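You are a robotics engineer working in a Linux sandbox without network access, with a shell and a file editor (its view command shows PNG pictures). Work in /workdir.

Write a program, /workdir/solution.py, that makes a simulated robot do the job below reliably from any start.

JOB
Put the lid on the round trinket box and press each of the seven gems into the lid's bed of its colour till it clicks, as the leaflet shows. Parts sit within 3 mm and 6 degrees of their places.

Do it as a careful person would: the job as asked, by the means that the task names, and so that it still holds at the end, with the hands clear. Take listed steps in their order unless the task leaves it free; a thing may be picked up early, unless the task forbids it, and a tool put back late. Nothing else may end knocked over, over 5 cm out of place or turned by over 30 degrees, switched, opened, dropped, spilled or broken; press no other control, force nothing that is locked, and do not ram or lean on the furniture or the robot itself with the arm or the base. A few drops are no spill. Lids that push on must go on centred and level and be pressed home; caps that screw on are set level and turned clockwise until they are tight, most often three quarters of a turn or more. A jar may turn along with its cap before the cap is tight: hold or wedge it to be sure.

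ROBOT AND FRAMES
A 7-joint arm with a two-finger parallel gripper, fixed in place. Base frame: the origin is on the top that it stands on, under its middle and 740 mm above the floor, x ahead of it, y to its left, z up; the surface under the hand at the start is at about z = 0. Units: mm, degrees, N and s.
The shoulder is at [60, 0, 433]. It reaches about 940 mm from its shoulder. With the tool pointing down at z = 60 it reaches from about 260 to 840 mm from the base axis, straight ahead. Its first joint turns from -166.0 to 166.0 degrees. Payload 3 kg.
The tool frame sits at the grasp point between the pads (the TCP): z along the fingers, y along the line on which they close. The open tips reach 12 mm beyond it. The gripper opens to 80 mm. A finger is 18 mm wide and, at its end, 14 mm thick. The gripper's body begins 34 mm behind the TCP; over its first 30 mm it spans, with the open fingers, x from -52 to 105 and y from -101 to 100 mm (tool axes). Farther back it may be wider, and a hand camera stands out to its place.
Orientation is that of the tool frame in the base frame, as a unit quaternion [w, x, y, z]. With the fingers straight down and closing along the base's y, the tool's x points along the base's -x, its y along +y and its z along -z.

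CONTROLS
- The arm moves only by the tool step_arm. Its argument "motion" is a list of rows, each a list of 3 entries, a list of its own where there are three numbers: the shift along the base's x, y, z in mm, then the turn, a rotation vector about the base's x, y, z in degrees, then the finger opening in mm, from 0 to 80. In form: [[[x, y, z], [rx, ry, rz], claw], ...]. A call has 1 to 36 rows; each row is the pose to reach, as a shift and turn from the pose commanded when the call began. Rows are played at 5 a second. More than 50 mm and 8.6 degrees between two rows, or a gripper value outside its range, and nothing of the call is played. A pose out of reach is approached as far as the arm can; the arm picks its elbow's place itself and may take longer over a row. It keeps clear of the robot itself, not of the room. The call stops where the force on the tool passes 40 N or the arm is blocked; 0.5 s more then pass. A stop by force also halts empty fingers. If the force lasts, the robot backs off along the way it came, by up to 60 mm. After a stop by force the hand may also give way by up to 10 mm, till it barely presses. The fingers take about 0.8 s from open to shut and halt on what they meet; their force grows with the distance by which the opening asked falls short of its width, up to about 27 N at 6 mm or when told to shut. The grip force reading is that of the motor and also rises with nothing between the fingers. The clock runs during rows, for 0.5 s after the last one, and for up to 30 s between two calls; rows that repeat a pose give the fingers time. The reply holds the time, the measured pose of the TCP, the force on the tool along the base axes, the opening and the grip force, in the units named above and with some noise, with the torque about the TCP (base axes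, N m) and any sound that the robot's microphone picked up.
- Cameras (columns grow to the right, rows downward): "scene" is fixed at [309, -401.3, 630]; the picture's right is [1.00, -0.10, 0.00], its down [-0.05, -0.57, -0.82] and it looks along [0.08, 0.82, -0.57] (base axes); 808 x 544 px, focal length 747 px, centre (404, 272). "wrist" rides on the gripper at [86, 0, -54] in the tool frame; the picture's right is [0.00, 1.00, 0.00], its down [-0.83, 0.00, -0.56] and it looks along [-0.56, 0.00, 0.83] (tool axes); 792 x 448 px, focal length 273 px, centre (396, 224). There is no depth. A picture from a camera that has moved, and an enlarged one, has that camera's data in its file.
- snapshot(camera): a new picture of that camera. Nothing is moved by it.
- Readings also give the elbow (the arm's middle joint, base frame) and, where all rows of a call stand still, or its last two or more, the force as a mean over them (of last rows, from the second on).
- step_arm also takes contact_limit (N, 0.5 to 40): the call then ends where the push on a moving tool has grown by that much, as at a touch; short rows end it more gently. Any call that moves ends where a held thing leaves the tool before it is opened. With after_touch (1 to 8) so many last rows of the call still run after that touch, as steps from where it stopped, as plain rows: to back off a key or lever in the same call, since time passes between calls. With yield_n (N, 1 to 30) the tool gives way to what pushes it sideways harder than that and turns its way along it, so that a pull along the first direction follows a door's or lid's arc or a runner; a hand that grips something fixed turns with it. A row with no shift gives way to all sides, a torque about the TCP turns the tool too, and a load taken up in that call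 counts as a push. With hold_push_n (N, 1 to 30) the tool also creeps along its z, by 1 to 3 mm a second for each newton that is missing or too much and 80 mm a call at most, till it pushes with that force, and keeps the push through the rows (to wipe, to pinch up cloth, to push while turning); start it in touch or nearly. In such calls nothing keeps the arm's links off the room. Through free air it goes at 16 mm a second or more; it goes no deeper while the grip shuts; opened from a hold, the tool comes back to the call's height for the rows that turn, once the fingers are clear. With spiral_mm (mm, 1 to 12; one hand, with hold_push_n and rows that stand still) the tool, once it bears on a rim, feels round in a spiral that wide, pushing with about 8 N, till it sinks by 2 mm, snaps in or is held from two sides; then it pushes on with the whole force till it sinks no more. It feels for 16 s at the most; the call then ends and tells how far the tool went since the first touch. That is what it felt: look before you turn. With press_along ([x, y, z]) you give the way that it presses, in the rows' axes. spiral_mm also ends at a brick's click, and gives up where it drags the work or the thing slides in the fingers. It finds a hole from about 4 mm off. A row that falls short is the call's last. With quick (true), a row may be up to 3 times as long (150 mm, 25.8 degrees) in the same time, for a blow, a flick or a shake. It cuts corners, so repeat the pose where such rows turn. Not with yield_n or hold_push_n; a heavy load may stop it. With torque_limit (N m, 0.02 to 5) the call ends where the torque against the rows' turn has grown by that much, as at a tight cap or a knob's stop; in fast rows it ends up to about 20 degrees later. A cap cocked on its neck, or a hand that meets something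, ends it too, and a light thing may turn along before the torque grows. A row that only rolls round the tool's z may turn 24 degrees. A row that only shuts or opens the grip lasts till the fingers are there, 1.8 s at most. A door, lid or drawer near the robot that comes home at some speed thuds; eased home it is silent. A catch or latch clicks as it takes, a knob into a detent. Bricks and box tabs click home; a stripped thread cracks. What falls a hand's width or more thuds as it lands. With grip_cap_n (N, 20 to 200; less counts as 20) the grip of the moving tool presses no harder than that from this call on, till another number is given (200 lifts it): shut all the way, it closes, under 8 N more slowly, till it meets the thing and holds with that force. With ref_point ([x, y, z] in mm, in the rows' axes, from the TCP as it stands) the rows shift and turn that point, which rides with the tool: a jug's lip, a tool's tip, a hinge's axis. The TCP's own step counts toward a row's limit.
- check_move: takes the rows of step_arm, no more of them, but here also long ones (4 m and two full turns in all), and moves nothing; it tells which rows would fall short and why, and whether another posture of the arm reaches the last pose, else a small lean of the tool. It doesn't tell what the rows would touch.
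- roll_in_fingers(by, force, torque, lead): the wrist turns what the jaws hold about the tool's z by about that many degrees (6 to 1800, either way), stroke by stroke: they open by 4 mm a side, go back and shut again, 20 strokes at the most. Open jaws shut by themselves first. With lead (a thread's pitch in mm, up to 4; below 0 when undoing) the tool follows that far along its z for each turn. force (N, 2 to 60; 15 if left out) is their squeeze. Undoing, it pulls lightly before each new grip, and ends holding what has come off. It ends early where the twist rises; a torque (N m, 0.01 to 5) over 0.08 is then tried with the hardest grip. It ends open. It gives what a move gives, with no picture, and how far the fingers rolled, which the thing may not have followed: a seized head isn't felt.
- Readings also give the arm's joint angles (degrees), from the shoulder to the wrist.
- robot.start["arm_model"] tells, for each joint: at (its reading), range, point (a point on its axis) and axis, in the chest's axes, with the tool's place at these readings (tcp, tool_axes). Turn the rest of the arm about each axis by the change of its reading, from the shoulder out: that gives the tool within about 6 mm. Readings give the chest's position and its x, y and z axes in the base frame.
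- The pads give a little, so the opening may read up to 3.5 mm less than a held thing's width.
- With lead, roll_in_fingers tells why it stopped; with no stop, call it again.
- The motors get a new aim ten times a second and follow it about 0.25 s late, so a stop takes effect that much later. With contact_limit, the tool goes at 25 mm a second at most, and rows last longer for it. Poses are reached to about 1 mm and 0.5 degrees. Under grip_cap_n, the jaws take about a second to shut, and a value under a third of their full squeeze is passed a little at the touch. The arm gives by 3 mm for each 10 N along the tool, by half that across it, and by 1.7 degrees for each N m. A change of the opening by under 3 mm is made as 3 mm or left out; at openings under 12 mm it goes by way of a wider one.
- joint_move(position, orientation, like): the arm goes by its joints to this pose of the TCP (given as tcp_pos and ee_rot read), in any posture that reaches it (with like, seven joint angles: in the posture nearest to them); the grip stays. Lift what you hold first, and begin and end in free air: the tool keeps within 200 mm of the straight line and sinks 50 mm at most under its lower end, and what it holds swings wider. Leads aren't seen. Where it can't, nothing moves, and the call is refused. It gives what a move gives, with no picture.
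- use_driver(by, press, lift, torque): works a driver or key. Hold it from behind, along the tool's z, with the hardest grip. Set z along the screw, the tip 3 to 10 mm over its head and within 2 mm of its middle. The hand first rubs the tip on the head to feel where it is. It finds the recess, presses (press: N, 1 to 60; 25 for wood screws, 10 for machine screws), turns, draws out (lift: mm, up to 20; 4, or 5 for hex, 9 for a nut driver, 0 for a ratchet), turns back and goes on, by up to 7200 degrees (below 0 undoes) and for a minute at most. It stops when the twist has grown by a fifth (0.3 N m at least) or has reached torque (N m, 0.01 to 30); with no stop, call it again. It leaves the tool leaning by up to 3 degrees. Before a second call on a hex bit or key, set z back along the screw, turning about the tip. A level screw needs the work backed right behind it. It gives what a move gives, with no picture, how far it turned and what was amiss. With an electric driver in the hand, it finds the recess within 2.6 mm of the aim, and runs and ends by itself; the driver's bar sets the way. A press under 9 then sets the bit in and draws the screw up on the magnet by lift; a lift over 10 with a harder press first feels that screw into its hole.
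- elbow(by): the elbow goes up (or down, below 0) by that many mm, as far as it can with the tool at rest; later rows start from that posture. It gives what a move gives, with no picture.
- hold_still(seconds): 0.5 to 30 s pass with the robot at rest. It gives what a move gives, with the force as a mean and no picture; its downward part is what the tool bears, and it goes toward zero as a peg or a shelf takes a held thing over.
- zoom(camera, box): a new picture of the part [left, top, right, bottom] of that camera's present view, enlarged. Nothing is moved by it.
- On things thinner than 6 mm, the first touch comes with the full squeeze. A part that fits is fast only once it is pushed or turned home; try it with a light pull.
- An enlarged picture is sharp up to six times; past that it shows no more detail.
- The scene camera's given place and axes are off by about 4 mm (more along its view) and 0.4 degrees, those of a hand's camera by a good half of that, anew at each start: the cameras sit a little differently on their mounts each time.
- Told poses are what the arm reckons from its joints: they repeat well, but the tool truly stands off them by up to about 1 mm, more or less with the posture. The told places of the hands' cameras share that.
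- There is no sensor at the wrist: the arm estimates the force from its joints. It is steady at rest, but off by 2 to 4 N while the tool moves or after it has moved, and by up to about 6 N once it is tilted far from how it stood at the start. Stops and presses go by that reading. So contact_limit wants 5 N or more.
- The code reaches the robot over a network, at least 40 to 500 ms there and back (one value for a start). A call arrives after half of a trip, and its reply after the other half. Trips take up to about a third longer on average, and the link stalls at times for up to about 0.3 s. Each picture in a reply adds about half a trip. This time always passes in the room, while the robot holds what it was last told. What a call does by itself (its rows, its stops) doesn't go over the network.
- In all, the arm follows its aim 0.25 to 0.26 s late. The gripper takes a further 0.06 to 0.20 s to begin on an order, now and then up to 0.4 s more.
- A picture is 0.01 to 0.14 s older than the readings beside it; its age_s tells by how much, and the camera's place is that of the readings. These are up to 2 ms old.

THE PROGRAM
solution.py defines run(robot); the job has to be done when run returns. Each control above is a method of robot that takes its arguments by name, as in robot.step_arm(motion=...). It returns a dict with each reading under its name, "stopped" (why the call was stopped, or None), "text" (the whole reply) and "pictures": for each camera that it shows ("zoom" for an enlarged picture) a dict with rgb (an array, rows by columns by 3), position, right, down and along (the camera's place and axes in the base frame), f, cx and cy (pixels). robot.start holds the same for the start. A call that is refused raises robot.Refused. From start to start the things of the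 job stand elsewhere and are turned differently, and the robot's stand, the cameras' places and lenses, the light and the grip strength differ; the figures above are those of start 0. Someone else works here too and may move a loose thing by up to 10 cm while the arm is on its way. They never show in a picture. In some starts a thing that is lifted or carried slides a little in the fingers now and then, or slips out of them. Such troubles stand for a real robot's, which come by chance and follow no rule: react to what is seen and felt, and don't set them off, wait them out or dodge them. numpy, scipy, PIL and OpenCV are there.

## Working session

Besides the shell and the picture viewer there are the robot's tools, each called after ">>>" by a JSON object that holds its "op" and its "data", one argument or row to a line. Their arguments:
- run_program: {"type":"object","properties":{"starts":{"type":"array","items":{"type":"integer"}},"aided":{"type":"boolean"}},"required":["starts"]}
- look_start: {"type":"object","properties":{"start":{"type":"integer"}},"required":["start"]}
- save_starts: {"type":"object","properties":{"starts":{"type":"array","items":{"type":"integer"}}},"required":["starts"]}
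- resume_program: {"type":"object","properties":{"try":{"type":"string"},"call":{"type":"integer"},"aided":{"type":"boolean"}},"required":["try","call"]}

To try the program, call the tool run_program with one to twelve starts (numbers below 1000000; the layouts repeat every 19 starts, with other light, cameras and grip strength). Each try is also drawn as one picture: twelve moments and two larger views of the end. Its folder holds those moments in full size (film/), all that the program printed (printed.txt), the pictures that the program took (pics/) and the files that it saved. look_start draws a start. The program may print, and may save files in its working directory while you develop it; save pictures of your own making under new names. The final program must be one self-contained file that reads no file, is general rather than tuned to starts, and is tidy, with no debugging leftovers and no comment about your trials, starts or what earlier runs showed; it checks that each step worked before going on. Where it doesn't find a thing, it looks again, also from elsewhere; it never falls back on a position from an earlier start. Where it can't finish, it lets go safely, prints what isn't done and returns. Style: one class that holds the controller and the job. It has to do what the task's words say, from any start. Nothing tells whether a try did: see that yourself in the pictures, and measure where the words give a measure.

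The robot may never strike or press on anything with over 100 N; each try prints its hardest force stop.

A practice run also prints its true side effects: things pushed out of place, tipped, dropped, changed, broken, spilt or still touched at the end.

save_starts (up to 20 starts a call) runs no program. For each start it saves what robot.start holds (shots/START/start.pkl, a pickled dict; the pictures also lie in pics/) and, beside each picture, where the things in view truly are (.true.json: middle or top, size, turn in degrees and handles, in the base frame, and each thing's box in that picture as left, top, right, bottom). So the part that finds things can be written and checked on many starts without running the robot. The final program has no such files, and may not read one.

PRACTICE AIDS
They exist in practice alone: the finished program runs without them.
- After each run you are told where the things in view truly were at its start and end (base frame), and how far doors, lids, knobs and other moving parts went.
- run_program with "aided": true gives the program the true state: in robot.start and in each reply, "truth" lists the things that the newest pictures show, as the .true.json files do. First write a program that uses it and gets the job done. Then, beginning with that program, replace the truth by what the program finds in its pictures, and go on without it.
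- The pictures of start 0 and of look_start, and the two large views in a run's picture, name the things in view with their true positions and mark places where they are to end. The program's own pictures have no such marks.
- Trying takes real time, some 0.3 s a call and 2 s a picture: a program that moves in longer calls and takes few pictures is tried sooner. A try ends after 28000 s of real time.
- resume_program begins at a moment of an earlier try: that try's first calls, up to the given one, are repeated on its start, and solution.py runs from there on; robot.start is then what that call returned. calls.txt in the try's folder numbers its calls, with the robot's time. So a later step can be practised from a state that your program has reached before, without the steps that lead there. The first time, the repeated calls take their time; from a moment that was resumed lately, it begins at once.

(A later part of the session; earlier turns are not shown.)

>>> {"op": "run_program", "data": {
  "starts": [37,20,27],
  "aided": true
}}

```text
start 37: the program ran to its end; ended at 159 s after 70 calls; force stops 0; side effects: none; picture: runs/011_start37/film.png
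truly, at the start (base frame, mm): round trinket box middle [223.0, 491.0, 25.0], turned 45.0 degrees; trinket box lid middle [46.0, 336.0, 26.0], turned 47.0 degrees; red teardrop gem middle [234.0, 611.0, 7.0], turned -18.0 degrees; orange teardrop gem middle [332.0, 583.0, 14.0], turned 128.0 degrees; yellow teardrop gem middle [419.0, 660.0, 14.0], turned -148.0 degrees; green teardrop gem middle [422.0, 601.0, 14.0], turned -141.0 degrees; blue teardrop gem middle [290.0, 612.0, 14.0], turned 179.0 degrees; purple teardrop gem middle [277.0, 716.0, 8.0], turned -150.0 degrees; round pink gem middle [383.0, 679.0, 14.0], turned 131.0 degrees; lid board middle [46.0, 336.0, 3.0], turned 47.0 degrees; jewelled box leaflet middle [61.0, 714.0, 133.0], turned 38.0 degrees
truly, at the end (base frame, mm): round trinket box middle [223.0, 491.0, 25.0], turned 45.0 degrees; trinket box lid middle [46.0, 336.0, 26.0], turned 47.0 degrees; red teardrop gem middle [234.0, 611.0, 7.0], turned -18.0 degrees; orange teardrop gem middle [332.0, 583.0, 14.0], turned 128.0 degrees; yellow teardrop gem middle [419.0, 660.0, 14.0], turned -148.0 degrees; green teardrop gem middle [422.0, 601.0, 14.0], turned -141.0 degrees; blue teardrop gem middle [290.0, 612.0, 14.0], turned 179.0 degrees; purple teardrop gem middle [277.0, 716.0, 8.0], turned -150.0 degrees; round pink gem middle [383.0, 679.0, 14.0], turned 131.0 degrees; gem board middle [350.0, 633.0, 3.0], turned 45.0 degrees; jewelled box leaflet middle [61.0, 714.0, 133.0], turned 38.0 degrees; pink t-shirt middle [352.0, 1006.0, 26.0], its own corners (two of the hem, then the upper outer ends) [[345.0, 1024.0, 1.0], [328.0, 959.0, 1.0], [318.0, 918.0, 5.0], [357.0, 1105.0, 1.0]], the middle of its top edge [272.0, 925.0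, 1.0], 24% lying open; lid board middle [46.0, 336.0, 3.0], turned 47.0 degrees
True True [ 2.230e+02  4.918e+02 -1.000e-01] [-0.2  1.  -3.8] 35.0
True [ 46.6 336.2  24. ] 47.2 47.5 [78.4, 6.2, 17.7, 162.0, -10.5, 12.3, 59.4]
purple [277.  715.6   6.5] tilt 90 low -0.1
green [422.2 600.9  13.8] tilt 0 low 6.3
yellow [420.8 659.3  14.2] tilt 1 low 6.6
pink [383.4 679.2  13.9] tilt 1 low 6.3
orange [334.  583.5  13.9] tilt 0 low 6.3
red [234.9 611.9   6.4] tilt 89 low -0.2
blue [290.3 610.1  13.6] tilt 1 low 5.9
157.9 75.56585335731506

start 20: the program ran to its end; ended at 134 s after 66 calls; force stops 0; side effects: none; picture: runs/011_start20/film.png
truly, at the start (base frame, mm): round trinket box middle [190.0, -455.0, 25.0], turned -90.0 degrees; trinket box lid middle [208.0, -245.0, 26.0], turned -72.0 degrees; red teardrop gem middle [135.0, -716.0, 14.0], turned -109.0 degrees; orange teardrop gem middle [201.0, -594.0, 14.0], turned -30.0 degrees; yellow teardrop gem middle [239.0, -687.0, 14.0], turned 158.0 degrees; green teardrop gem middle [200.0, -642.0, 14.0], turned -42.0 degrees; blue teardrop gem middle [310.0, -589.0, 8.0], turned -50.0 degrees; purple teardrop gem middle [136.0, -605.0, 14.0], turned 10.0 degrees; round pink gem middle [255.0, -741.0, 9.0], turned 170.0 degrees; jewelled box leaflet middle [436.0, -442.0, 133.0], turned -91.0 degrees; lid board middle [208.0, -245.0, 3.0], turned -72.0 degrees
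truly, at the end (base frame, mm): round trinket box middle [190.0, -455.0, 25.0], turned -90.0 degrees; trinket box lid middle [208.0, -245.0, 26.0], turned -72.0 degrees; red teardrop gem middle [135.0, -716.0, 14.0], turned -109.0 degrees; orange teardrop gem middle [262.0, -631.0, 14.0], turned -15.0 degrees; yellow teardrop gem middle [239.0, -687.0, 14.0], turned 158.0 degrees; green teardrop gem middle [200.0, -642.0, 14.0], turned -42.0 degrees; purple teardrop gem middle [136.0, -605.0, 14.0], turned 10.0 degrees; round pink gem middle [255.0, -741.0, 9.0], turned 170.0 degrees; gem board middle [200.0, -645.0, 3.0], turned -90.0 degrees; jewelled box leaflet middle [436.0, -442.0, 133.0], turned -91.0 degrees; lid board middle [208.0, -245.0, 3.0], turned -72.0 degrees; pink t-shirt middle [462.0, -911.0, 26.0], its own corners (two of the hem, then the upper outer ends) [[480.0, -918.0, 1.0], [446.0, -860.0, 1.0], [424.0, -824.0, 5.0], [529.0, -984.0, 1.0]], the middle of its top edge [461.0, -796.0, 1.0], 24% lying open
True True [ 190.8 -454.7   -0. ] [-0.4  0.8 -3. ] 28.3
True [ 209.  -244.7   24.9] -72.1 35.8 [-59.4, 3.3, 11.9, 166.3, -3.3, 10.7, 34.1]
green [ 200.1 -642.1   14.3] tilt 1 low 6.7
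pink [ 255.3 -740.9    9.3] tilt 89 low 0.7
blue [ 311.1 -589.6    6.9] tilt 90 low 0.3
yellow [ 239.1 -688.1   14.1] tilt 1 low 6.5
red [ 135.9 -715.6   14.2] tilt 0 low 6.7
purple [ 137.4 -606.1   14.1] tilt 1 low 6.5
133.7 67.99540042877197

start 27: the program ran to its end; ended at 134 s after 75 calls; force stops 0; side effects: none; picture: runs/011_start27/film.png
truly, at the start (base frame, mm): round trinket box middle [360.0, -263.0, 25.0], turned -43.0 degrees; trinket box lid middle [202.0, -133.0, 26.0], turned -49.0 degrees; red teardrop gem middle [544.0, -376.0, 14.0], turned 0.0 degrees; orange teardrop gem middle [463.0, -413.0, 14.0], turned -37.0 degrees; yellow teardrop gem middle [485.0, -507.0, 14.0], turned 49.0 degrees; green teardrop gem middle [607.0, -396.0, 11.0], turned -24.0 degrees; blue teardrop gem middle [500.0, -403.0, 14.0], turned -45.0 degrees; purple teardrop gem middle [538.0, -438.0, 14.0], turned 165.0 degrees; round pink gem middle [426.0, -445.0, 14.0], turned -115.0 degrees; jewelled box leaflet middle [572.0, -133.0, 133.0], turned -52.0 degrees; lid board middle [202.0, -133.0, 3.0], turned -49.0 degrees
truly, at the end (base frame, mm): round trinket box middle [360.0, -263.0, 25.0], turned -43.0 degrees; trinket box lid middle [202.0, -133.0, 26.0], turned -49.0 degrees; red teardrop gem middle [544.0, -376.0, 14.0], turned 0.0 degrees; orange teardrop gem middle [463.0, -413.0, 14.0], turned -37.0 degrees; yellow teardrop gem middle [485.0, -507.0, 14.0], turned 49.0 degrees; green teardrop gem middle [607.0, -396.0, 11.0], turned -24.0 degrees; blue teardrop gem middle [500.0, -403.0, 14.0], turned -45.0 degrees; purple teardrop gem middle [538.0, -438.0, 14.0], turned 165.0 degrees; round pink gem middle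 [426.0, -445.0, 14.0], turned -115.0 degrees; gem board middle [491.0, -421.0, 3.0], turned -45.0 degrees; jewelled box leaflet middle [572.0, -133.0, 133.0], turned -52.0 degrees; pink t-shirt middle [865.0, -423.0, 26.0], its own corners (two of the hem, then the upper outer ends) [[882.0, -416.0, 1.0], [818.0, -399.0, 1.0], [776.0, -389.0, 5.0], [964.0, -428.0, 1.0]], the middle of its top edge [783.0, -343.0, 1.0], 24% lying open; lid board middle [202.0, -133.0, 3.0], turned -49.0 degrees
True True [ 358.7 -264.4   -0. ] [-1.   1.7 -2.9] 25.8
True [ 201.6 -133.4   23.5] -48.8 37.5 [88.3, 26.2, -89.3, 173.8, 78.4, 27.1, -14.1]
red [ 543.5 -377.    14.1] tilt 1 low 6.5
purple [ 536.4 -437.2   14.1] tilt 0 low 6.5
green [ 605.6 -397.7   11.7] tilt 35 low 0.7
yellow [ 482.4 -507.2   14.2] tilt 0 low 6.7
blue [ 500.4 -403.2   14.1] tilt 0 low 6.5
orange [ 460.  -414.8   14.3] tilt 0 low 6.7
pink [ 425.2 -446.    14.2] tilt 0 low 6.7
133.5 68.40958833694458
```

```bash
cd /workdir; ls -la . dev runs | head -100; wc -l dev/*.py
```

```text
.:
total 80
drwxr-xr-x  8 agent agent  4096 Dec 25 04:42 .
drwxr-xr-x 22 root  root   4096 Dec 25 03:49 ..
drwxr-xr-x  3 agent agent  4096 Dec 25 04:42 dev
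drwxr-xr-x  2 agent agent  4096 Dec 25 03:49 pics
drwxr-xr-x 25 agent agent  4096 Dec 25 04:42 runs
drwxr-xr-x 24 agent agent  4096 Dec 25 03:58 shots
-rw-r--r--  1 agent agent 45741 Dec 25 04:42 solution.py
drwxr-xr-x  3 agent agent  4096 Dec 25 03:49 start0
drwxr-xr-x  2 agent agent  4096 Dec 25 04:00 view

dev:
total 180
drwxr-xr-x 3 agent agent  4096 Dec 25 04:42 .
drwxr-xr-x 8 agent agent  4096 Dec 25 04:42 ..
-rw-r--r-- 1 agent agent   139 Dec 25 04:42 build.sh
-rw-r--r-- 1 agent agent  2231 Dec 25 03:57 explore_base.py
-rw-r--r-- 1 agent agent   942 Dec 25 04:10 layouts.py
-rw-r--r-- 1 agent agent   534 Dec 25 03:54 mont.py
-rw-r--r-- 1 agent agent  1815 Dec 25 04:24 off.py
drwxr-xr-x 2 agent agent  4096 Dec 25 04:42 old
-rw-r--r-- 1 agent agent  3753 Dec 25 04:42 p0_head.py
-rw-r--r-- 1 agent agent  6231 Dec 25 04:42 p0b_models.py
-rw-r--r-- 1 agent agent 13231 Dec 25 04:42 p1_motion.py
-rw-r--r-- 1 agent agent  8792 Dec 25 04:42 p2_vision.py
-rw-r--r-- 1 agent agent  7078 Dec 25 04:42 p3_find.py
-rw-r--r-- 1 agent agent  5733 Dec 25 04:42 p4_survey.py
-rw-r--r-- 1 agent agent   372 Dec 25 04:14 t1.py
-rw-r--r-- 1 agent agent  1196 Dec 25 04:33 t10.py
-rw-r--r-- 1 agent agent   560 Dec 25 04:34 t11.py
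-rw-r--r-- 1 agent agent  1390 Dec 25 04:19 t2.py
-rw-r--r-- 1 agent agent  3284 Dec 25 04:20 t3.py
-rw-r--r-- 1 agent agent   941 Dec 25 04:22 t4.py
-rw-r--r-- 1 agent agent  1547 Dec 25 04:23 t5.py
-rw-r--r-- 1 agent agent   830 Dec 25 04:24 t6.py
-rw-r--r-- 1 agent agent  1123 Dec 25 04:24 t7.py
-rw-r--r-- 1 agent agent  1241 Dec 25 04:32 t8.py
-rw-r--r-- 1 agent agent  2297 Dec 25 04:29 t9.py
-rw-r--r-- 1 agent agent  1731 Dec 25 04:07 u.py
-rw-r--r-- 1 agent agent  2839 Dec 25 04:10 x_collect.py
-rw-r--r-- 1 agent agent   392 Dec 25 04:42 x_common.py
-rw-r--r-- 1 agent agent 19528 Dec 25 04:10 x_layouts.py
-rw-r--r-- 1 agent agent   531 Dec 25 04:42 x_lie.py
-rw-r--r-- 1 agent agent  4820 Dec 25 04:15 x_phys.py
-rw-r--r-- 1 agent agent  1358 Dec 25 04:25 x_touch.py

runs:
total 100
drwxr-xr-x 25 agent agent 4096 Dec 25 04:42 .
drwxr-xr-x  8 agent agent 4096 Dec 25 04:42 ..
drwxr-xr-x  3 agent agent 4096 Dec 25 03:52 002_start3
drwxr-xr-x  4 agent agent 4096 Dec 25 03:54 003_start3
drwxr-xr-x  4 agent agent 4096 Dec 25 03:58 004_start3
drwxr-xr-x  4 agent agent 4096 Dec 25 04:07 006_start0
drwxr-xr-x  4 agent agent 4096 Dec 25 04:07 006_start10
drwxr-xr-x  4 agent agent 4096 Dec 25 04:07 006_start13
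drwxr-xr-x  4 agent agent 4096 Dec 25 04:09 007_start21
drwxr-xr-x  4 agent agent 4096 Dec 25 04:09 007_start23
drwxr-xr-x  4 agent agent 4096 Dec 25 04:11 008_start20
drwxr-xr-x  4 agent agent 4096 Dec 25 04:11 008_start24
drwxr-xr-x  4 agent agent 4096 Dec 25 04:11 008_start25
drwxr-xr-x  4 agent agent 4096 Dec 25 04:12 008_start27
drwxr-xr-x  4 agent agent 4096 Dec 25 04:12 008_start28
drwxr-xr-x  4 agent agent 4096 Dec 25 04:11 008_start30
drwxr-xr-x  4 agent agent 4096 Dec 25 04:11 008_start31
drwxr-xr-x  4 agent agent 4096 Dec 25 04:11 008_start34
drwxr-xr-x  4 agent agent 4096 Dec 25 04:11 008_start36
drwxr-xr-x  4 agent agent 4096 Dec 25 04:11 008_start37
drwxr-xr-x  4 agent agent 4096 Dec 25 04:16 009_start20
drwxr-xr-x  4 agent agent 4096 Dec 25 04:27 010_start20
drwxr-xr-x  4 agent agent 4096 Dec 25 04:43 011_start20
drwxr-xr-x  4 agent agent 4096 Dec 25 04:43 011_start27
drwxr-xr-x  4 agent agent 4096 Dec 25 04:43 011_start37
   38 dev/explore_base.py
   14 dev/layouts.py
   10 dev/mont.py
   33 dev/off.py
  115 dev/p0_head.py
  125 dev/p0b_models.py
  238 dev/p1_motion.py
  145 dev/p2_vision.py
  115 dev/p3_find.py
  100 dev/p4_survey.py
    8 dev/t1.py
   16 dev/t10.py
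   10 dev/t11.py
   23 dev/t2.py
   51 dev/t3.py
   15 dev/t4.py
   27 dev/t5.py
   14 dev/t6.py
   17 dev/t7.py
   19 dev/t8.py
   33 dev/t9.py
   34 dev/u.py
   47 dev/x_collect.py
    7 dev/x_common.py
    1 dev/x_layouts.py
    8 dev/x_lie.py
   75 dev/x_phys.py
   20 dev/x_touch.py
 1358 total
```

```bash
cd /workdir; cat dev/p0_head.py dev/p0b_models.py
```

```text
"""Put the lid on the trinket box and press the seven gems into their beds.

Poses are 4 x 4 matrices in the base frame; lengths are in mm and angles in degrees.
"""
import itertools
from functools import partial

import cv2
import numpy as np
from scipy.spatial import ConvexHull
from scipy.spatial.transform import Rotation

UP = np.array([0.0, 0.0, 1.0])


def unit(v):
    v = np.asarray(v, float)
    return v / np.maximum(np.linalg.norm(v, axis=-1, keepdims=True), 1e-9)


def wrap(angle):
    return (angle + 180.0) % 360.0 - 180.0


def bearing(v):
    return np.degrees(np.arctan2(v[..., 1], v[..., 0]))


def heading(angle):
    a = np.radians(angle)
    return np.stack([np.cos(a), np.sin(a), np.zeros_like(a)], -1)


def angle_between(a, b):
    return np.degrees(np.arccos(np.clip((unit(a) * unit(b)).sum(-1), -1, 1)))


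def turn(rotvec):
    return Rotation.from_rotvec(rotvec, degrees=True).as_matrix()


def rotvec_of(matrix):
    return Rotation.from_matrix(matrix[..., :3, :3]).as_rotvec(degrees=True)


def swing(a, b):
    """Rotation vector of the shortest turn from direction a to direction b."""
    return unit(np.cross(a, b)) * angle_between(a, b)[..., None]


def pose(position=(0, 0, 0), rotation=np.eye(3)):
    position, rotation = np.asarray(position, float), np.asarray(rotation)[..., :3, :3]
    out = np.zeros(np.broadcast_shapes(position.shape[:-1], rotation.shape[:-2]) + (4, 4))
    out[..., :3, :3], out[..., :3, 3], out[..., 3, 3] = rotation, position, 1.0
    return out


def level_pose(x, y, z, yaw):
    return pose([x, y, z], turn(UP * yaw))


def shifted(frame, shift):
    return pose(frame[..., :3, 3] + shift, frame)


def nudged(frame, step):
    """The frame shifted by step[:3] and turned about its own origin by step[3:]."""
    return pose(frame[:3, 3] + step[:3], turn(step[3:]) @ frame[:3, :3])


def apply(frame, points):
    return np.asarray(points, float) @ np.swapaxes(frame[..., :3, :3], -1, -2) + (
        frame[..., None, :3, 3] if frame.ndim > 2 else frame[:3, 3])


def inverse(frame):
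    return np.linalg.inv(frame)


def tool_axes(yaw, pitch=0.0, roll=0.0):
    """Fingers down and the hand camera toward yaw; a positive pitch lifts the camera."""
    angles = np.stack(np.broadcast_arrays(yaw, -np.asarray(pitch), 180.0 + np.asarray(roll)), -1)
    return Rotation.from_euler("ZYX", angles, degrees=True).as_matrix()


def grid(*axes):
    return np.stack(np.meshgrid(*axes, indexing="ij"), -1).reshape(-1, len(axes)).astype(float)


def ring(radius, z, count, phase=0.0):
    return radius * heading(phase + np.arange(count) * 360.0 / count) + UP * z


def at_height(outline, z):
    return np.c_[outline[:, :2], np.full(len(outline), float(z))]


def along_edges(starts, ends, spacing):
    """Points spread along line segments, with the segments' directions."""
    counts = np.maximum(1, np.round(np.linalg.norm(ends - starts, axis=1) / spacing)).astype(int)
    index = np.repeat(np.arange(len(starts)), counts)
    share = np.concatenate([(np.arange(n) + 0.5) / n for n in counts])[:, None]
    return starts[index] + share * (ends - starts)[index], unit(ends - starts)[index]


def along_outline(outline, spacing):
    return along_edges(outline, np.roll(outline, -1, 0), spacing)


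# The robot: shoulder axis, stand, and the hand as boxes (low corner, high corner) in the tool frame.
SHOULDER = np.array([60.0, 0.0, 433.0])
STAND = np.array([[-200, -130, 70], [146, 214, 100]], float)
FINGER_BOXES = np.array([[[-9, 0, -6], [9, 14, 12]], [[-10.5, 5, -34], [10.5, 27, -6]]], float)
BODY_BOXES = np.array([[[-32, -103, -126], [32, 103, -34]], [[68, -17, -80], [105, 17, -34]],
                       [[32, -10, -100], [90, 10, -60]], [[-80, -80, -280], [80, 80, -105]]], float)

# Colours as (log red/green, log green/blue), with grey at the origin.
WOOD = np.array([0.19, 0.36])
HUES = {"red": 0, "orange": 52, "yellow": 82, "green": 141, "blue": -116, "purple": -55, "pink": -20}
ORDER = ["yellow", "orange", "red", "purple", "blue", "green", "pink"]


def drop_outline(margin):
    """A teardrop seen from above: the middle of its round end at the origin, its tip along +y."""
    corners = np.vstack([ring(8.5, 0, 12, 150)[:9], [[2.05, 15.87, 0], [0, 17.95, 0], [-2.05, 15.87, 0]]])
    normals = unit(np.cross(np.roll(corners, -1, 0) - corners, UP))
    before = np.roll(normals, 1, 0)
    return corners + margin * (normals + before) / (1 + (normals * before).sum(1, keepdims=True))


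def round_outline(margin):
    return ring(8.5 + margin, 0, 16)


def gem_shape(outline, middle, facets):
    """A gem is a coloured stone on a gold setting; its frame lies in the setting's base."""
    setting = np.vstack([outline(-1.0), at_height(outline(0), 1.0), at_height(outline(0), GIRDLE)])
    stone = np.vstack([at_height(outline(-0.7), GIRDLE)] + facets)
    wall = along_outline(outline(0), 4)[0]
    return {"outline": outline, "middle": np.array(middle), "setting": setting, "stone": stone,
            "skin": np.vstack([setting, stone, at_height(wall, 1.0), at_height(wall, GIRDLE)])}


GIRDLE, GEM_HEIGHT = 11.0, 15.5
DROP = gem_shape(drop_outline, (0, 4.75, 7.5), [scale * drop_outline(-0.7) + [0, 4.75 * (1 - scale), z]
                                                for scale, z in ((0.88, 13.65), (0.52, GEM_HEIGHT))])
ROUND = gem_shape(round_outline, (0, 0, 7.5), [ring(7.05, 13.65, 8), ring(4.25, GEM_HEIGHT, 8)])

# The lid's frame lies in the middle of its top face, with the red bed along +y.
LID_RADIUS, LID_HEIGHT, LID_SEATED = 66.0, 17.5, 60.5
KNOB_RADIUS, KNOB_HEIGHT = 14.0, 21.5
BED_RADIUS, BED_DEPTH, BED_PLAY = 47.0, 4.0, 0.4
BEDS = {name: level_pose(*(BED_RADIUS * heading(90.0 - 60 * i))[:2], -BED_DEPTH, 180.0 - 60 * i)
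        for i, name in enumerate(["red", "orange", "yellow", "green", "blue", "purple"])}
BEDS["pink"] = pose(UP * (KNOB_HEIGHT - BED_DEPTH))
BOX_RADII, BOX_HEIGHT = (57.65, 66.0), 50.0
BOARD = np.array([80.0, 90.0, 6.0])


def board_border(margin, z):
    corners = at_height((BOARD + margin) * [[1, 1, 0], [-1, 1, 0], [-1, -1, 0], [1, -1, 0]], z)
    return along_outline(corners, 30)[0]


def leaflet_points(across, up):
    """Points on the leaning leaflet, whose frame lies in the middle of its lower edge."""
    spots = grid(across, up)
    return spots[:, :1] * [1, 0, 0] + spots[:, 1:] * unit([0, 158, 265])


# Points on the things that the hand has to keep clear of.
ROBOT_POINTS = np.vstack([grid(np.linspace(*STAND[:, 0], 30), np.linspace(*STAND[:, 1], 30), STAND[:, 2])]
                         + [ring(85, z, 24) + SHOULDER * [1, 1, 0] for z in range(110, 500, 25)])
BOX_POINTS = np.vstack([ring(BOX_RADII[1], z, 60) for z in (5, 20, 35, BOX_HEIGHT)] + [ring(r, BOX_HEIGHT, 24) for r in (20, 45)])
LID_POINTS = np.vstack([ring(r, 0, int(r)) for r in (22, 33, 44, 55, LID_RADIUS)] + [ring(LID_RADIUS, -10, 60)]
                       + [ring(KNOB_RADIUS, z, 16) for z in (10, KNOB_HEIGHT)])
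LEAFLET_POINTS = leaflet_points(np.linspace(-210, 210, 29), np.linspace(0, 310, 22))

# What each thing looks like from afar: (kind of surface, points in its frame, weight).
LOOKS = {
    "box": [("white", ring(62, BOX_HEIGHT, 16), 0.5), ("pink", np.vstack([ring(18, 6, 6), ring(4, 6, 2)]), 0.5)],
    "lid": [("white", np.vstack([ring(45, 0, 6), ring(62, 0, 6, 30)]), 0.3)]
           + [(name, apply(bed, [[0, 0 if name == "pink" else 2, 2]]), 0.1) for name, bed in BEDS.items()],
    "board": [("grey", board_border(-5, BOARD[2]), 0.6), ("wood", board_border(3, BOARD[2]), 0.4)],
    "leaflet": [("paper", leaflet_points(np.linspace(-203, 203, 9), [7, 60, 130]), 0.6),
                ("wood", leaflet_points(np.linspace(-203, 203, 9), [-7]), 0.25),
                ("wood", leaflet_points([-218, 218], [10, 50, 90]), 0.15)]}


def attitudes(count):
    """Rotations spread evenly: so many ways for the z axis, each with 36 turns about it."""
    k = grid(np.arange(count), np.arange(36))
    angles = np.c_[137.508 * k[:, 0], np.degrees(np.arccos(1 - 2 * k[:, 0] / (count - 1))), 10 * k[:, 1]]
    return Rotation.from_euler("ZYZ", angles, degrees=True).as_matrix()


ATTITUDES = attitudes(360)


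def shape_of(colour):
    return ROUND if colour == "pink" else DROP


def flat_hull(points, eye):
    """Indices of the points that outline a convex body seen from the eye, and a test for its shadow."""
    axes = turn(swing(UP, points.mean(0) - eye + 1e-6))

    def flat(p):
        local = (p - eye) @ axes
        return local[:, :2] / local[:, 2:]

    hull = ConvexHull(flat(points))
    return hull.vertices, lambda p: (flat(p) @ hull.equations[:, :2].T + hull.equations[:, 2]).max(1) < 0.001


def gem_edges(shape, eye):
    front, back = (shape["stone"], shape["setting"]) if eye[2] > GIRDLE else (shape["setting"], shape["stone"])
    order, hides = flat_hull(front, eye)
    near, far = along_outline(front[order], 0.8), along_outline(back[flat_hull(back, eye)[0]], 0.8)
    seen = ~hides(far[0])
    return np.vstack([near[0], far[0][seen]]), np.vstack([near[1], far[1][seen]])


def box_edges(eye):
    rims = [along_outline(ring(radius, BOX_HEIGHT, 120), 9) for radius in BOX_RADII]
    return [np.vstack(part) for part in zip(*rims)]


def lid_edges(eye, empty=tuple(BEDS)):
    """The lid's far rim, and the borders of the coloured floors that show in its empty beds."""
    points, tangents = along_outline(ring(LID_RADIUS, 0, 120), 9)
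    far = (points * (eye - points)).sum(1) < 0
    parts = [(points[far], tangents[far])]
    for name in empty:
        points, tangents = along_outline(apply(BEDS[name], shape_of(name)["outline"](BED_PLAY)), 1.5)
        near = (np.cross(tangents, UP) * unit(eye - points)).sum(1)
        if name != "pink":
            near[flat_hull(np.vstack([ring(KNOB_RADIUS + 3, z, 12) for z in (0, KNOB_HEIGHT + 2)]), eye)[1](points)] = np.nan
        parts.append(((points + UP * BED_DEPTH * (near[:, None] > 0))[near == near], tangents[near == near]))
    return [np.vstack(part) for part in zip(*parts)]
```

```bash
cd /workdir; cat dev/p1_motion.py
```

```text
class JewelBox:
    def __init__(self, robot):
        self.robot = robot
        self.opening = 80.0
        self.sounds = []
        self.take_reading(robot.start)
        self.lens = robot.start["pictures"]["wrist"]
        self.told_mount = inverse(self.tool) @ self.told_camera(self.lens)
        self.mount_error = np.eye(4)
        self.cast = np.zeros(2)
        self.overviews = []
        self.box = self.lid = self.leaflet = None
        self.boards = []
        self.gems = {}
        self.unknown = []
        self.seated = []
        self.load = None

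    # ---------------------------------------------------------------- the arm

    def take_reading(self, reply):
        self.reading = reply
        w, x, y, z = reply["ee_rot"]
        self.tool = pose(reply["tcp_pos"], Rotation.from_quat([x, y, z, w]).as_matrix())
        self.sounds += [str(reply["heard"])] if reply.get("heard") else []
        return reply

    def play(self, poses, rest=1, **options):
        """Run through closely spaced poses; False if the arm stopped on the way."""
        start, poses = self.tool, list(poses)
        while poses:
            part, poses = poses[:21], poses[21:]
            rows = [[(p[:3, 3] - start[:3, 3]).tolist(), rotvec_of(p @ inverse(start)).tolist(), self.opening]
                    for p in part + part[-1:] * (0 if poses else rest)]
            reply = self.take_reading(self.robot.step_arm(motion=rows, **options))
            if reply["stopped"] or "out of reach" in reply["text"]:
                return False
            start = part[-1]
        return True

    def move(self, goal, step=20.0, rest=1, **options):
        """Go straight to a pose, so many mm a row."""
        shift, spin = goal[:3, 3] - self.tool[:3, 3], rotvec_of(goal @ inverse(self.tool))
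        count = int(max(1, np.ceil(np.linalg.norm(shift) / step), np.ceil(np.linalg.norm(spin) / 6)))
        return self.play([nudged(self.tool, np.r_[shift, spin] * (i + 1) / count) for i in range(count)], rest, **options)

    def feel(self, goal, step=2.0):
        """Creep to a pose; True if something was touched on the way."""
        self.move(goal, step, 1, contact_limit=7)
        return bool(self.reading["stopped"])

    def push(self, force, **options):
        self.play([self.tool] * 8, 0, hold_push_n=force, **options)

    def grip(self, opening):
        self.opening = float(opening)
        self.play([self.tool] * 3, 0)

    def holding(self):
        return self.opening == 0 and self.reading["grip_width"] > 8

    @staticmethod
    def polar(frame):
        """Azimuth and radius about the shoulder, height, wrist twist and lean of tool poses."""
        offset = frame[..., :3, 3] - SHOULDER
        lean = swing(-UP, frame[..., :3, 2])
        upright = np.einsum("...ji,...j->...i", turn(lean), frame[..., :3, 0])
        azimuth = bearing(offset)
        return np.stack([azimuth, np.hypot(offset[..., 0], offset[..., 1]), frame[..., 2, 3],
                         wrap(bearing(upright) - azimuth - 225.0), lean[..., 0], lean[..., 1]], -1)

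    def arc(self, start, goal, step):
        """Poses round the shoulder that never turn the wrist through its dead angle."""
        a, b = self.polar(start), self.polar(goal)
        d = b - a
        length = np.linalg.norm([np.radians(d[0]) * max(a[1], b[1]), d[1], d[2]])
        count = int(max(1, np.ceil(length / step), np.ceil(np.linalg.norm([d[0] + d[3], d[4], d[5]]) / 7.0)))
        q = a + d * np.linspace(0, 1, count + 1)[1:, None]
        places = SHOULDER * [1, 1, 0] + heading(q[:, 0]) * q[:, 1:2] + UP * q[:, 2:3]
        return list(pose(places, turn(np.c_[q[:, 4:], np.zeros(count)]) @ tool_axes(q[:, 0] + q[:, 3] + 225.0)))

    def strain(self, frames):
        """How awkward tool poses are for the arm: 0 if easy, infinite if out of reach."""
        axis = frames[..., :3, 2]
        flange = frames[..., :3, 3] - 207.0 * axis - SHOULDER
        outward = unit(flange * [1, 1, 0])
        wrist = flange - 88.0 * unit(outward - axis * (outward * axis).sum(-1, keepdims=True))
        span = np.linalg.norm(wrist, axis=-1)
        _, radius, _, twist, _, _ = np.moveaxis(self.polar(frames), -1, 0)
        inward = -np.degrees(np.arcsin(np.clip((outward * axis).sum(-1), -1, 1))) - np.maximum(radius - 330, 24) / 12
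        excess = np.maximum([(260 - span) / 100, (span - 670) / 38, (np.abs(twist) - 90) / 58, (inward + 2) / 2], 0)
        return np.where(excess.max(0) < 1, excess.sum(0), np.inf)

    # ---------------------------------------------------------------- keeping clear of things

    def obstacles(self, ignore):
        """Points on all that is known to stand about, and the room to be left round each."""
        things = [(ROBOT_POINTS, 8.0)] + [(spot[None], 16.0) for spot in self.unknown]
        for name, frame, points, margin in (("box", self.box, BOX_POINTS, 1.0), ("lid", self.lid, LID_POINTS, 1.0),
                                            ("leaflet", self.leaflet, LEAFLET_POINTS, 10.0)):
            if frame is not None and name not in ignore:
                things.append((apply(frame, points), margin))
        placed = {colour: self.lid @ BEDS[colour] for colour in self.seated}
        things += [(apply(frame, shape_of(colour)["skin"]), 0.5)
                   for colour, frame in {**self.gems, **placed}.items() if colour not in ignore]
        return np.vstack([p for p, _ in things]), np.concatenate([np.full(len(p), m) for p, m in things])

    def ground(self, points):
        """Height of the table or the board under the points."""
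        height = np.zeros(np.shape(points)[:-1])
        for board in self.boards:
            local = (points - board[:3, 3]) @ board[:3, :3]
            height[np.all(np.abs(local[..., :2]) < BOARD[:2] + 2, -1)] = BOARD[2]
        return height

    def clearance(self, frames, opening, ignore=(), load=None):
        """Room left round the hand, and a box that it carries, at each pose."""
        frames = np.asarray(frames)
        right = FINGER_BOXES + [0, opening / 2, 0]
        boxes = np.concatenate([right, np.sort(right * [1, -1, 1], axis=1), BODY_BOXES] + ([] if load is None else [load[None]]))
        extra = np.where(np.arange(len(boxes)) // 4 == 1, 2.0, 0.0)
        world = apply(frames, np.vstack([grid(*box.T) for box in boxes] + [grid([-9, 0, 9], [-opening / 2 - 7, opening / 2 + 7], [12])]))
        room = (world[..., 2] - self.ground(world) - np.r_[np.repeat(extra, 8), np.zeros(6)]).min(1)
        points, margins = self.obstacles(ignore)
        for first in range(0, len(frames), 32):
            part = slice(first, first + 32)
            for i, box in enumerate(boxes):
                corners = world[part, 8 * i:8 * i + 8].reshape(-1, 3)
                near = np.all((points > corners.min(0) - 30) & (points < corners.max(0) + 30), 1)
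                if near.any():
                    out = np.abs(apply(inverse(frames[part]), points[near]) - box.mean(0)) - (box[1] - box[0]) / 2
                    gap = np.linalg.norm(np.maximum(out, 0), axis=-1) + np.minimum(out.max(-1), 0)
                    room[part] = np.minimum(room[part], (gap - margins[near]).min(1) - extra[i])
        return room

    def route(self, goal):
        """A clear way to the goal: up, across and down. With a load it keeps as low as it can."""
        width = self.reading["grip_width"] if self.holding() else max(self.opening, self.reading["grip_width"])
        need = min(8.0, self.clearance([self.tool, goal], width, load=self.load).min() - 0.5)
        lowest = max(self.tool[2, 3], goal[2, 3])
        far = np.linalg.norm((goal - self.tool)[:2, 3]) > 60
        for height in np.arange(max(lowest, 110) if far and not self.holding() else lowest, max(lowest, 420) + 1, 12):
            stops = [self.tool] + [shifted(p, UP * (height - p[2, 3])) for p in (self.tool, goal) if height > p[2, 3] + 1] + [goal]
            legs = list(zip(stops, stops[1:]))
            if self.clearance([p for a, b in legs for p in self.arc(a, b, 8.0)], width, load=self.load).min() >= need:
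                return [p for a, b in legs for p in self.arc(a, b, 22.0 if self.holding() else 40.0)]
        return None

    def raise_elbow(self):
        for _ in range(4):
            swing_before = abs(self.reading["joint angles"][2])
            if swing_before > 30:
                self.take_reading(self.robot.elbow(by=200))
            if abs(self.reading["joint angles"][2]) > swing_before - 5:
                return

    def travel(self, goal):
        """Go to a pose in free air; False if there is no way or the arm did not get there."""
        way = self.route(goal)
        if way is None:
            return False
        self.play(way, 2)
        if not self.holding() and goal[2, 3] > 60:
            self.raise_elbow()
        return (np.linalg.norm((self.tool - goal)[:3, 3]) < 4 and np.linalg.norm(rotvec_of(goal @ inverse(self.tool))) < 2)

    # ---------------------------------------------------------------- taking pictures

    @staticmethod
    def told_camera(picture):
        axes = np.array([picture["right"], picture["down"], picture["along"]], float).T
        return pose(picture["position"], Rotation.from_matrix(axes).as_matrix())

    def view_of(self, picture):
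        """A hand camera picture with its place, and the bodies that block its view."""
        told = self.told_camera(picture)
        tool = told @ inverse(self.told_mount)
        half = self.reading["grip_width"] / 2
        fingers = [apply(tool, (grid(*(box + [[-1.5, 0.5, 0], [1.5, 2, 1]]).T) + [0, half, 0]) * [1, side, 1])
                   for box in FINGER_BOXES for side in (1, -1)]
        return {"rgb": np.asarray(picture["rgb"]), "f": picture["f"], "centre": np.array([picture["cx"], picture["cy"]]) - 0.5,
                "told": told, "camera": told @ self.mount_error, "tool": tool, "blockers": fingers}

    def hand_pixels(self, tools, points):
        """Where points would lie in the hand camera's plain picture."""
        local = apply(inverse(tools @ self.told_mount @ self.mount_error), points)
        return local[..., :2] / np.maximum(local[..., 2:], 1) * self.lens["f"] + [self.lens["cx"], self.lens["cy"]]

    def close_up(self, points):
        """An enlarged hand camera picture that holds the points."""
        size = np.array(self.lens["rgb"].shape[1::-1])
        pixels = self.hand_pixels(self.tool, points)
        half = size / 2 * np.clip((np.ptp(pixels, axis=0) / size).max(), 1 / 6, 1)
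        middle = np.clip((pixels.min(0) + pixels.max(0)) / 2, half, size - half)
        box = np.round(np.r_[middle - half, middle + half]).astype(int).tolist()
        return self.view_of(self.robot.zoom(camera="wrist", box=box)["pictures"]["zoom"])

    @staticmethod
    def around(target, radius):
        return target + np.vstack([ring(radius, 0, 8), np.outer([1, -1], UP) * min(radius, 22)])

    def look(self, target, radius, side, elevation, distance):
        """A close-up of the place round the target, from about the given side (0 is beyond it); or None."""
        q = grid([0, 20, -20, 40, -40, 65, -65], [0, 12, 24], [0, 25, -25, 50, -50], [0, 15, -12, 30], [1, 1.3])
        azimuth = bearing(target - SHOULDER) + side + q[:, 0]
        rise = np.radians(np.minimum(elevation + q[:, 1], 80))[:, None]
        eyes = target + distance * q[:, 4:] * (heading(azimuth) * np.cos(rise) + UP * np.sin(rise))
        axes = tool_axes(azimuth + q[:, 2], q[:, 3])
        tools = pose(eyes - axes @ self.told_mount[:3, 3], axes)
        pixels = self.hand_pixels(tools, self.around(target, radius))
        height, width = self.lens["rgb"].shape[:2]
        aside = np.abs(pixels[..., 0] - width / 2)
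        seen = ((aside < width / 2 - 10) & (pixels[..., 1] > 8) & (pixels[..., 1] < height - 20)
                & ((pixels[..., 1] < 0.65 * height) | (aside < 0.12 * width))).all(1)
        cost = np.abs(q[:, :4]) @ [1, 1.5, 0.3, 0.6] + 60 * q[:, 4] + 60 * self.strain(tools)
        order = [i for i in np.argsort(cost) if seen[i] and cost[i] < np.inf and self.in_sight(eyes[i], target)]
        self.opening = 80.0
        clear = (tools[i] for i in order if self.clearance(tools[i:i + 1], 80)[0] > 12)
        for tool in itertools.islice(clear, 3):
            if self.travel(tool):
                return self.close_up(self.around(target, radius))
        return None

    def in_sight(self, eye, target):
        """False if the box stands between the eye and a target beside it."""
        if self.box is None or target[2] > BOX_HEIGHT - 10:
            return True
        ray = np.linspace(target, eye, 60) - self.box[:3, 3]
        return not np.any((np.hypot(ray[:, 0], ray[:, 1]) < LID_RADIUS + 8) & (ray[:, 2] < LID_SEATED + 5) & (ray[:, 2] > 15))

    def looks(self, target, radius, distance, stations):
        """Close-ups from several (side, elevation) stations, the nearest end first."""
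        here = wrap(self.polar(self.tool)[3] + 225.0 - 180.0) + 180.0
        stations = sorted(stations, reverse=bool(here > 225 or here < 45))
        views = [self.look(target, radius, side, elevation, distance) for side, elevation in stations]
        return [view for view in views if view is not None]
```

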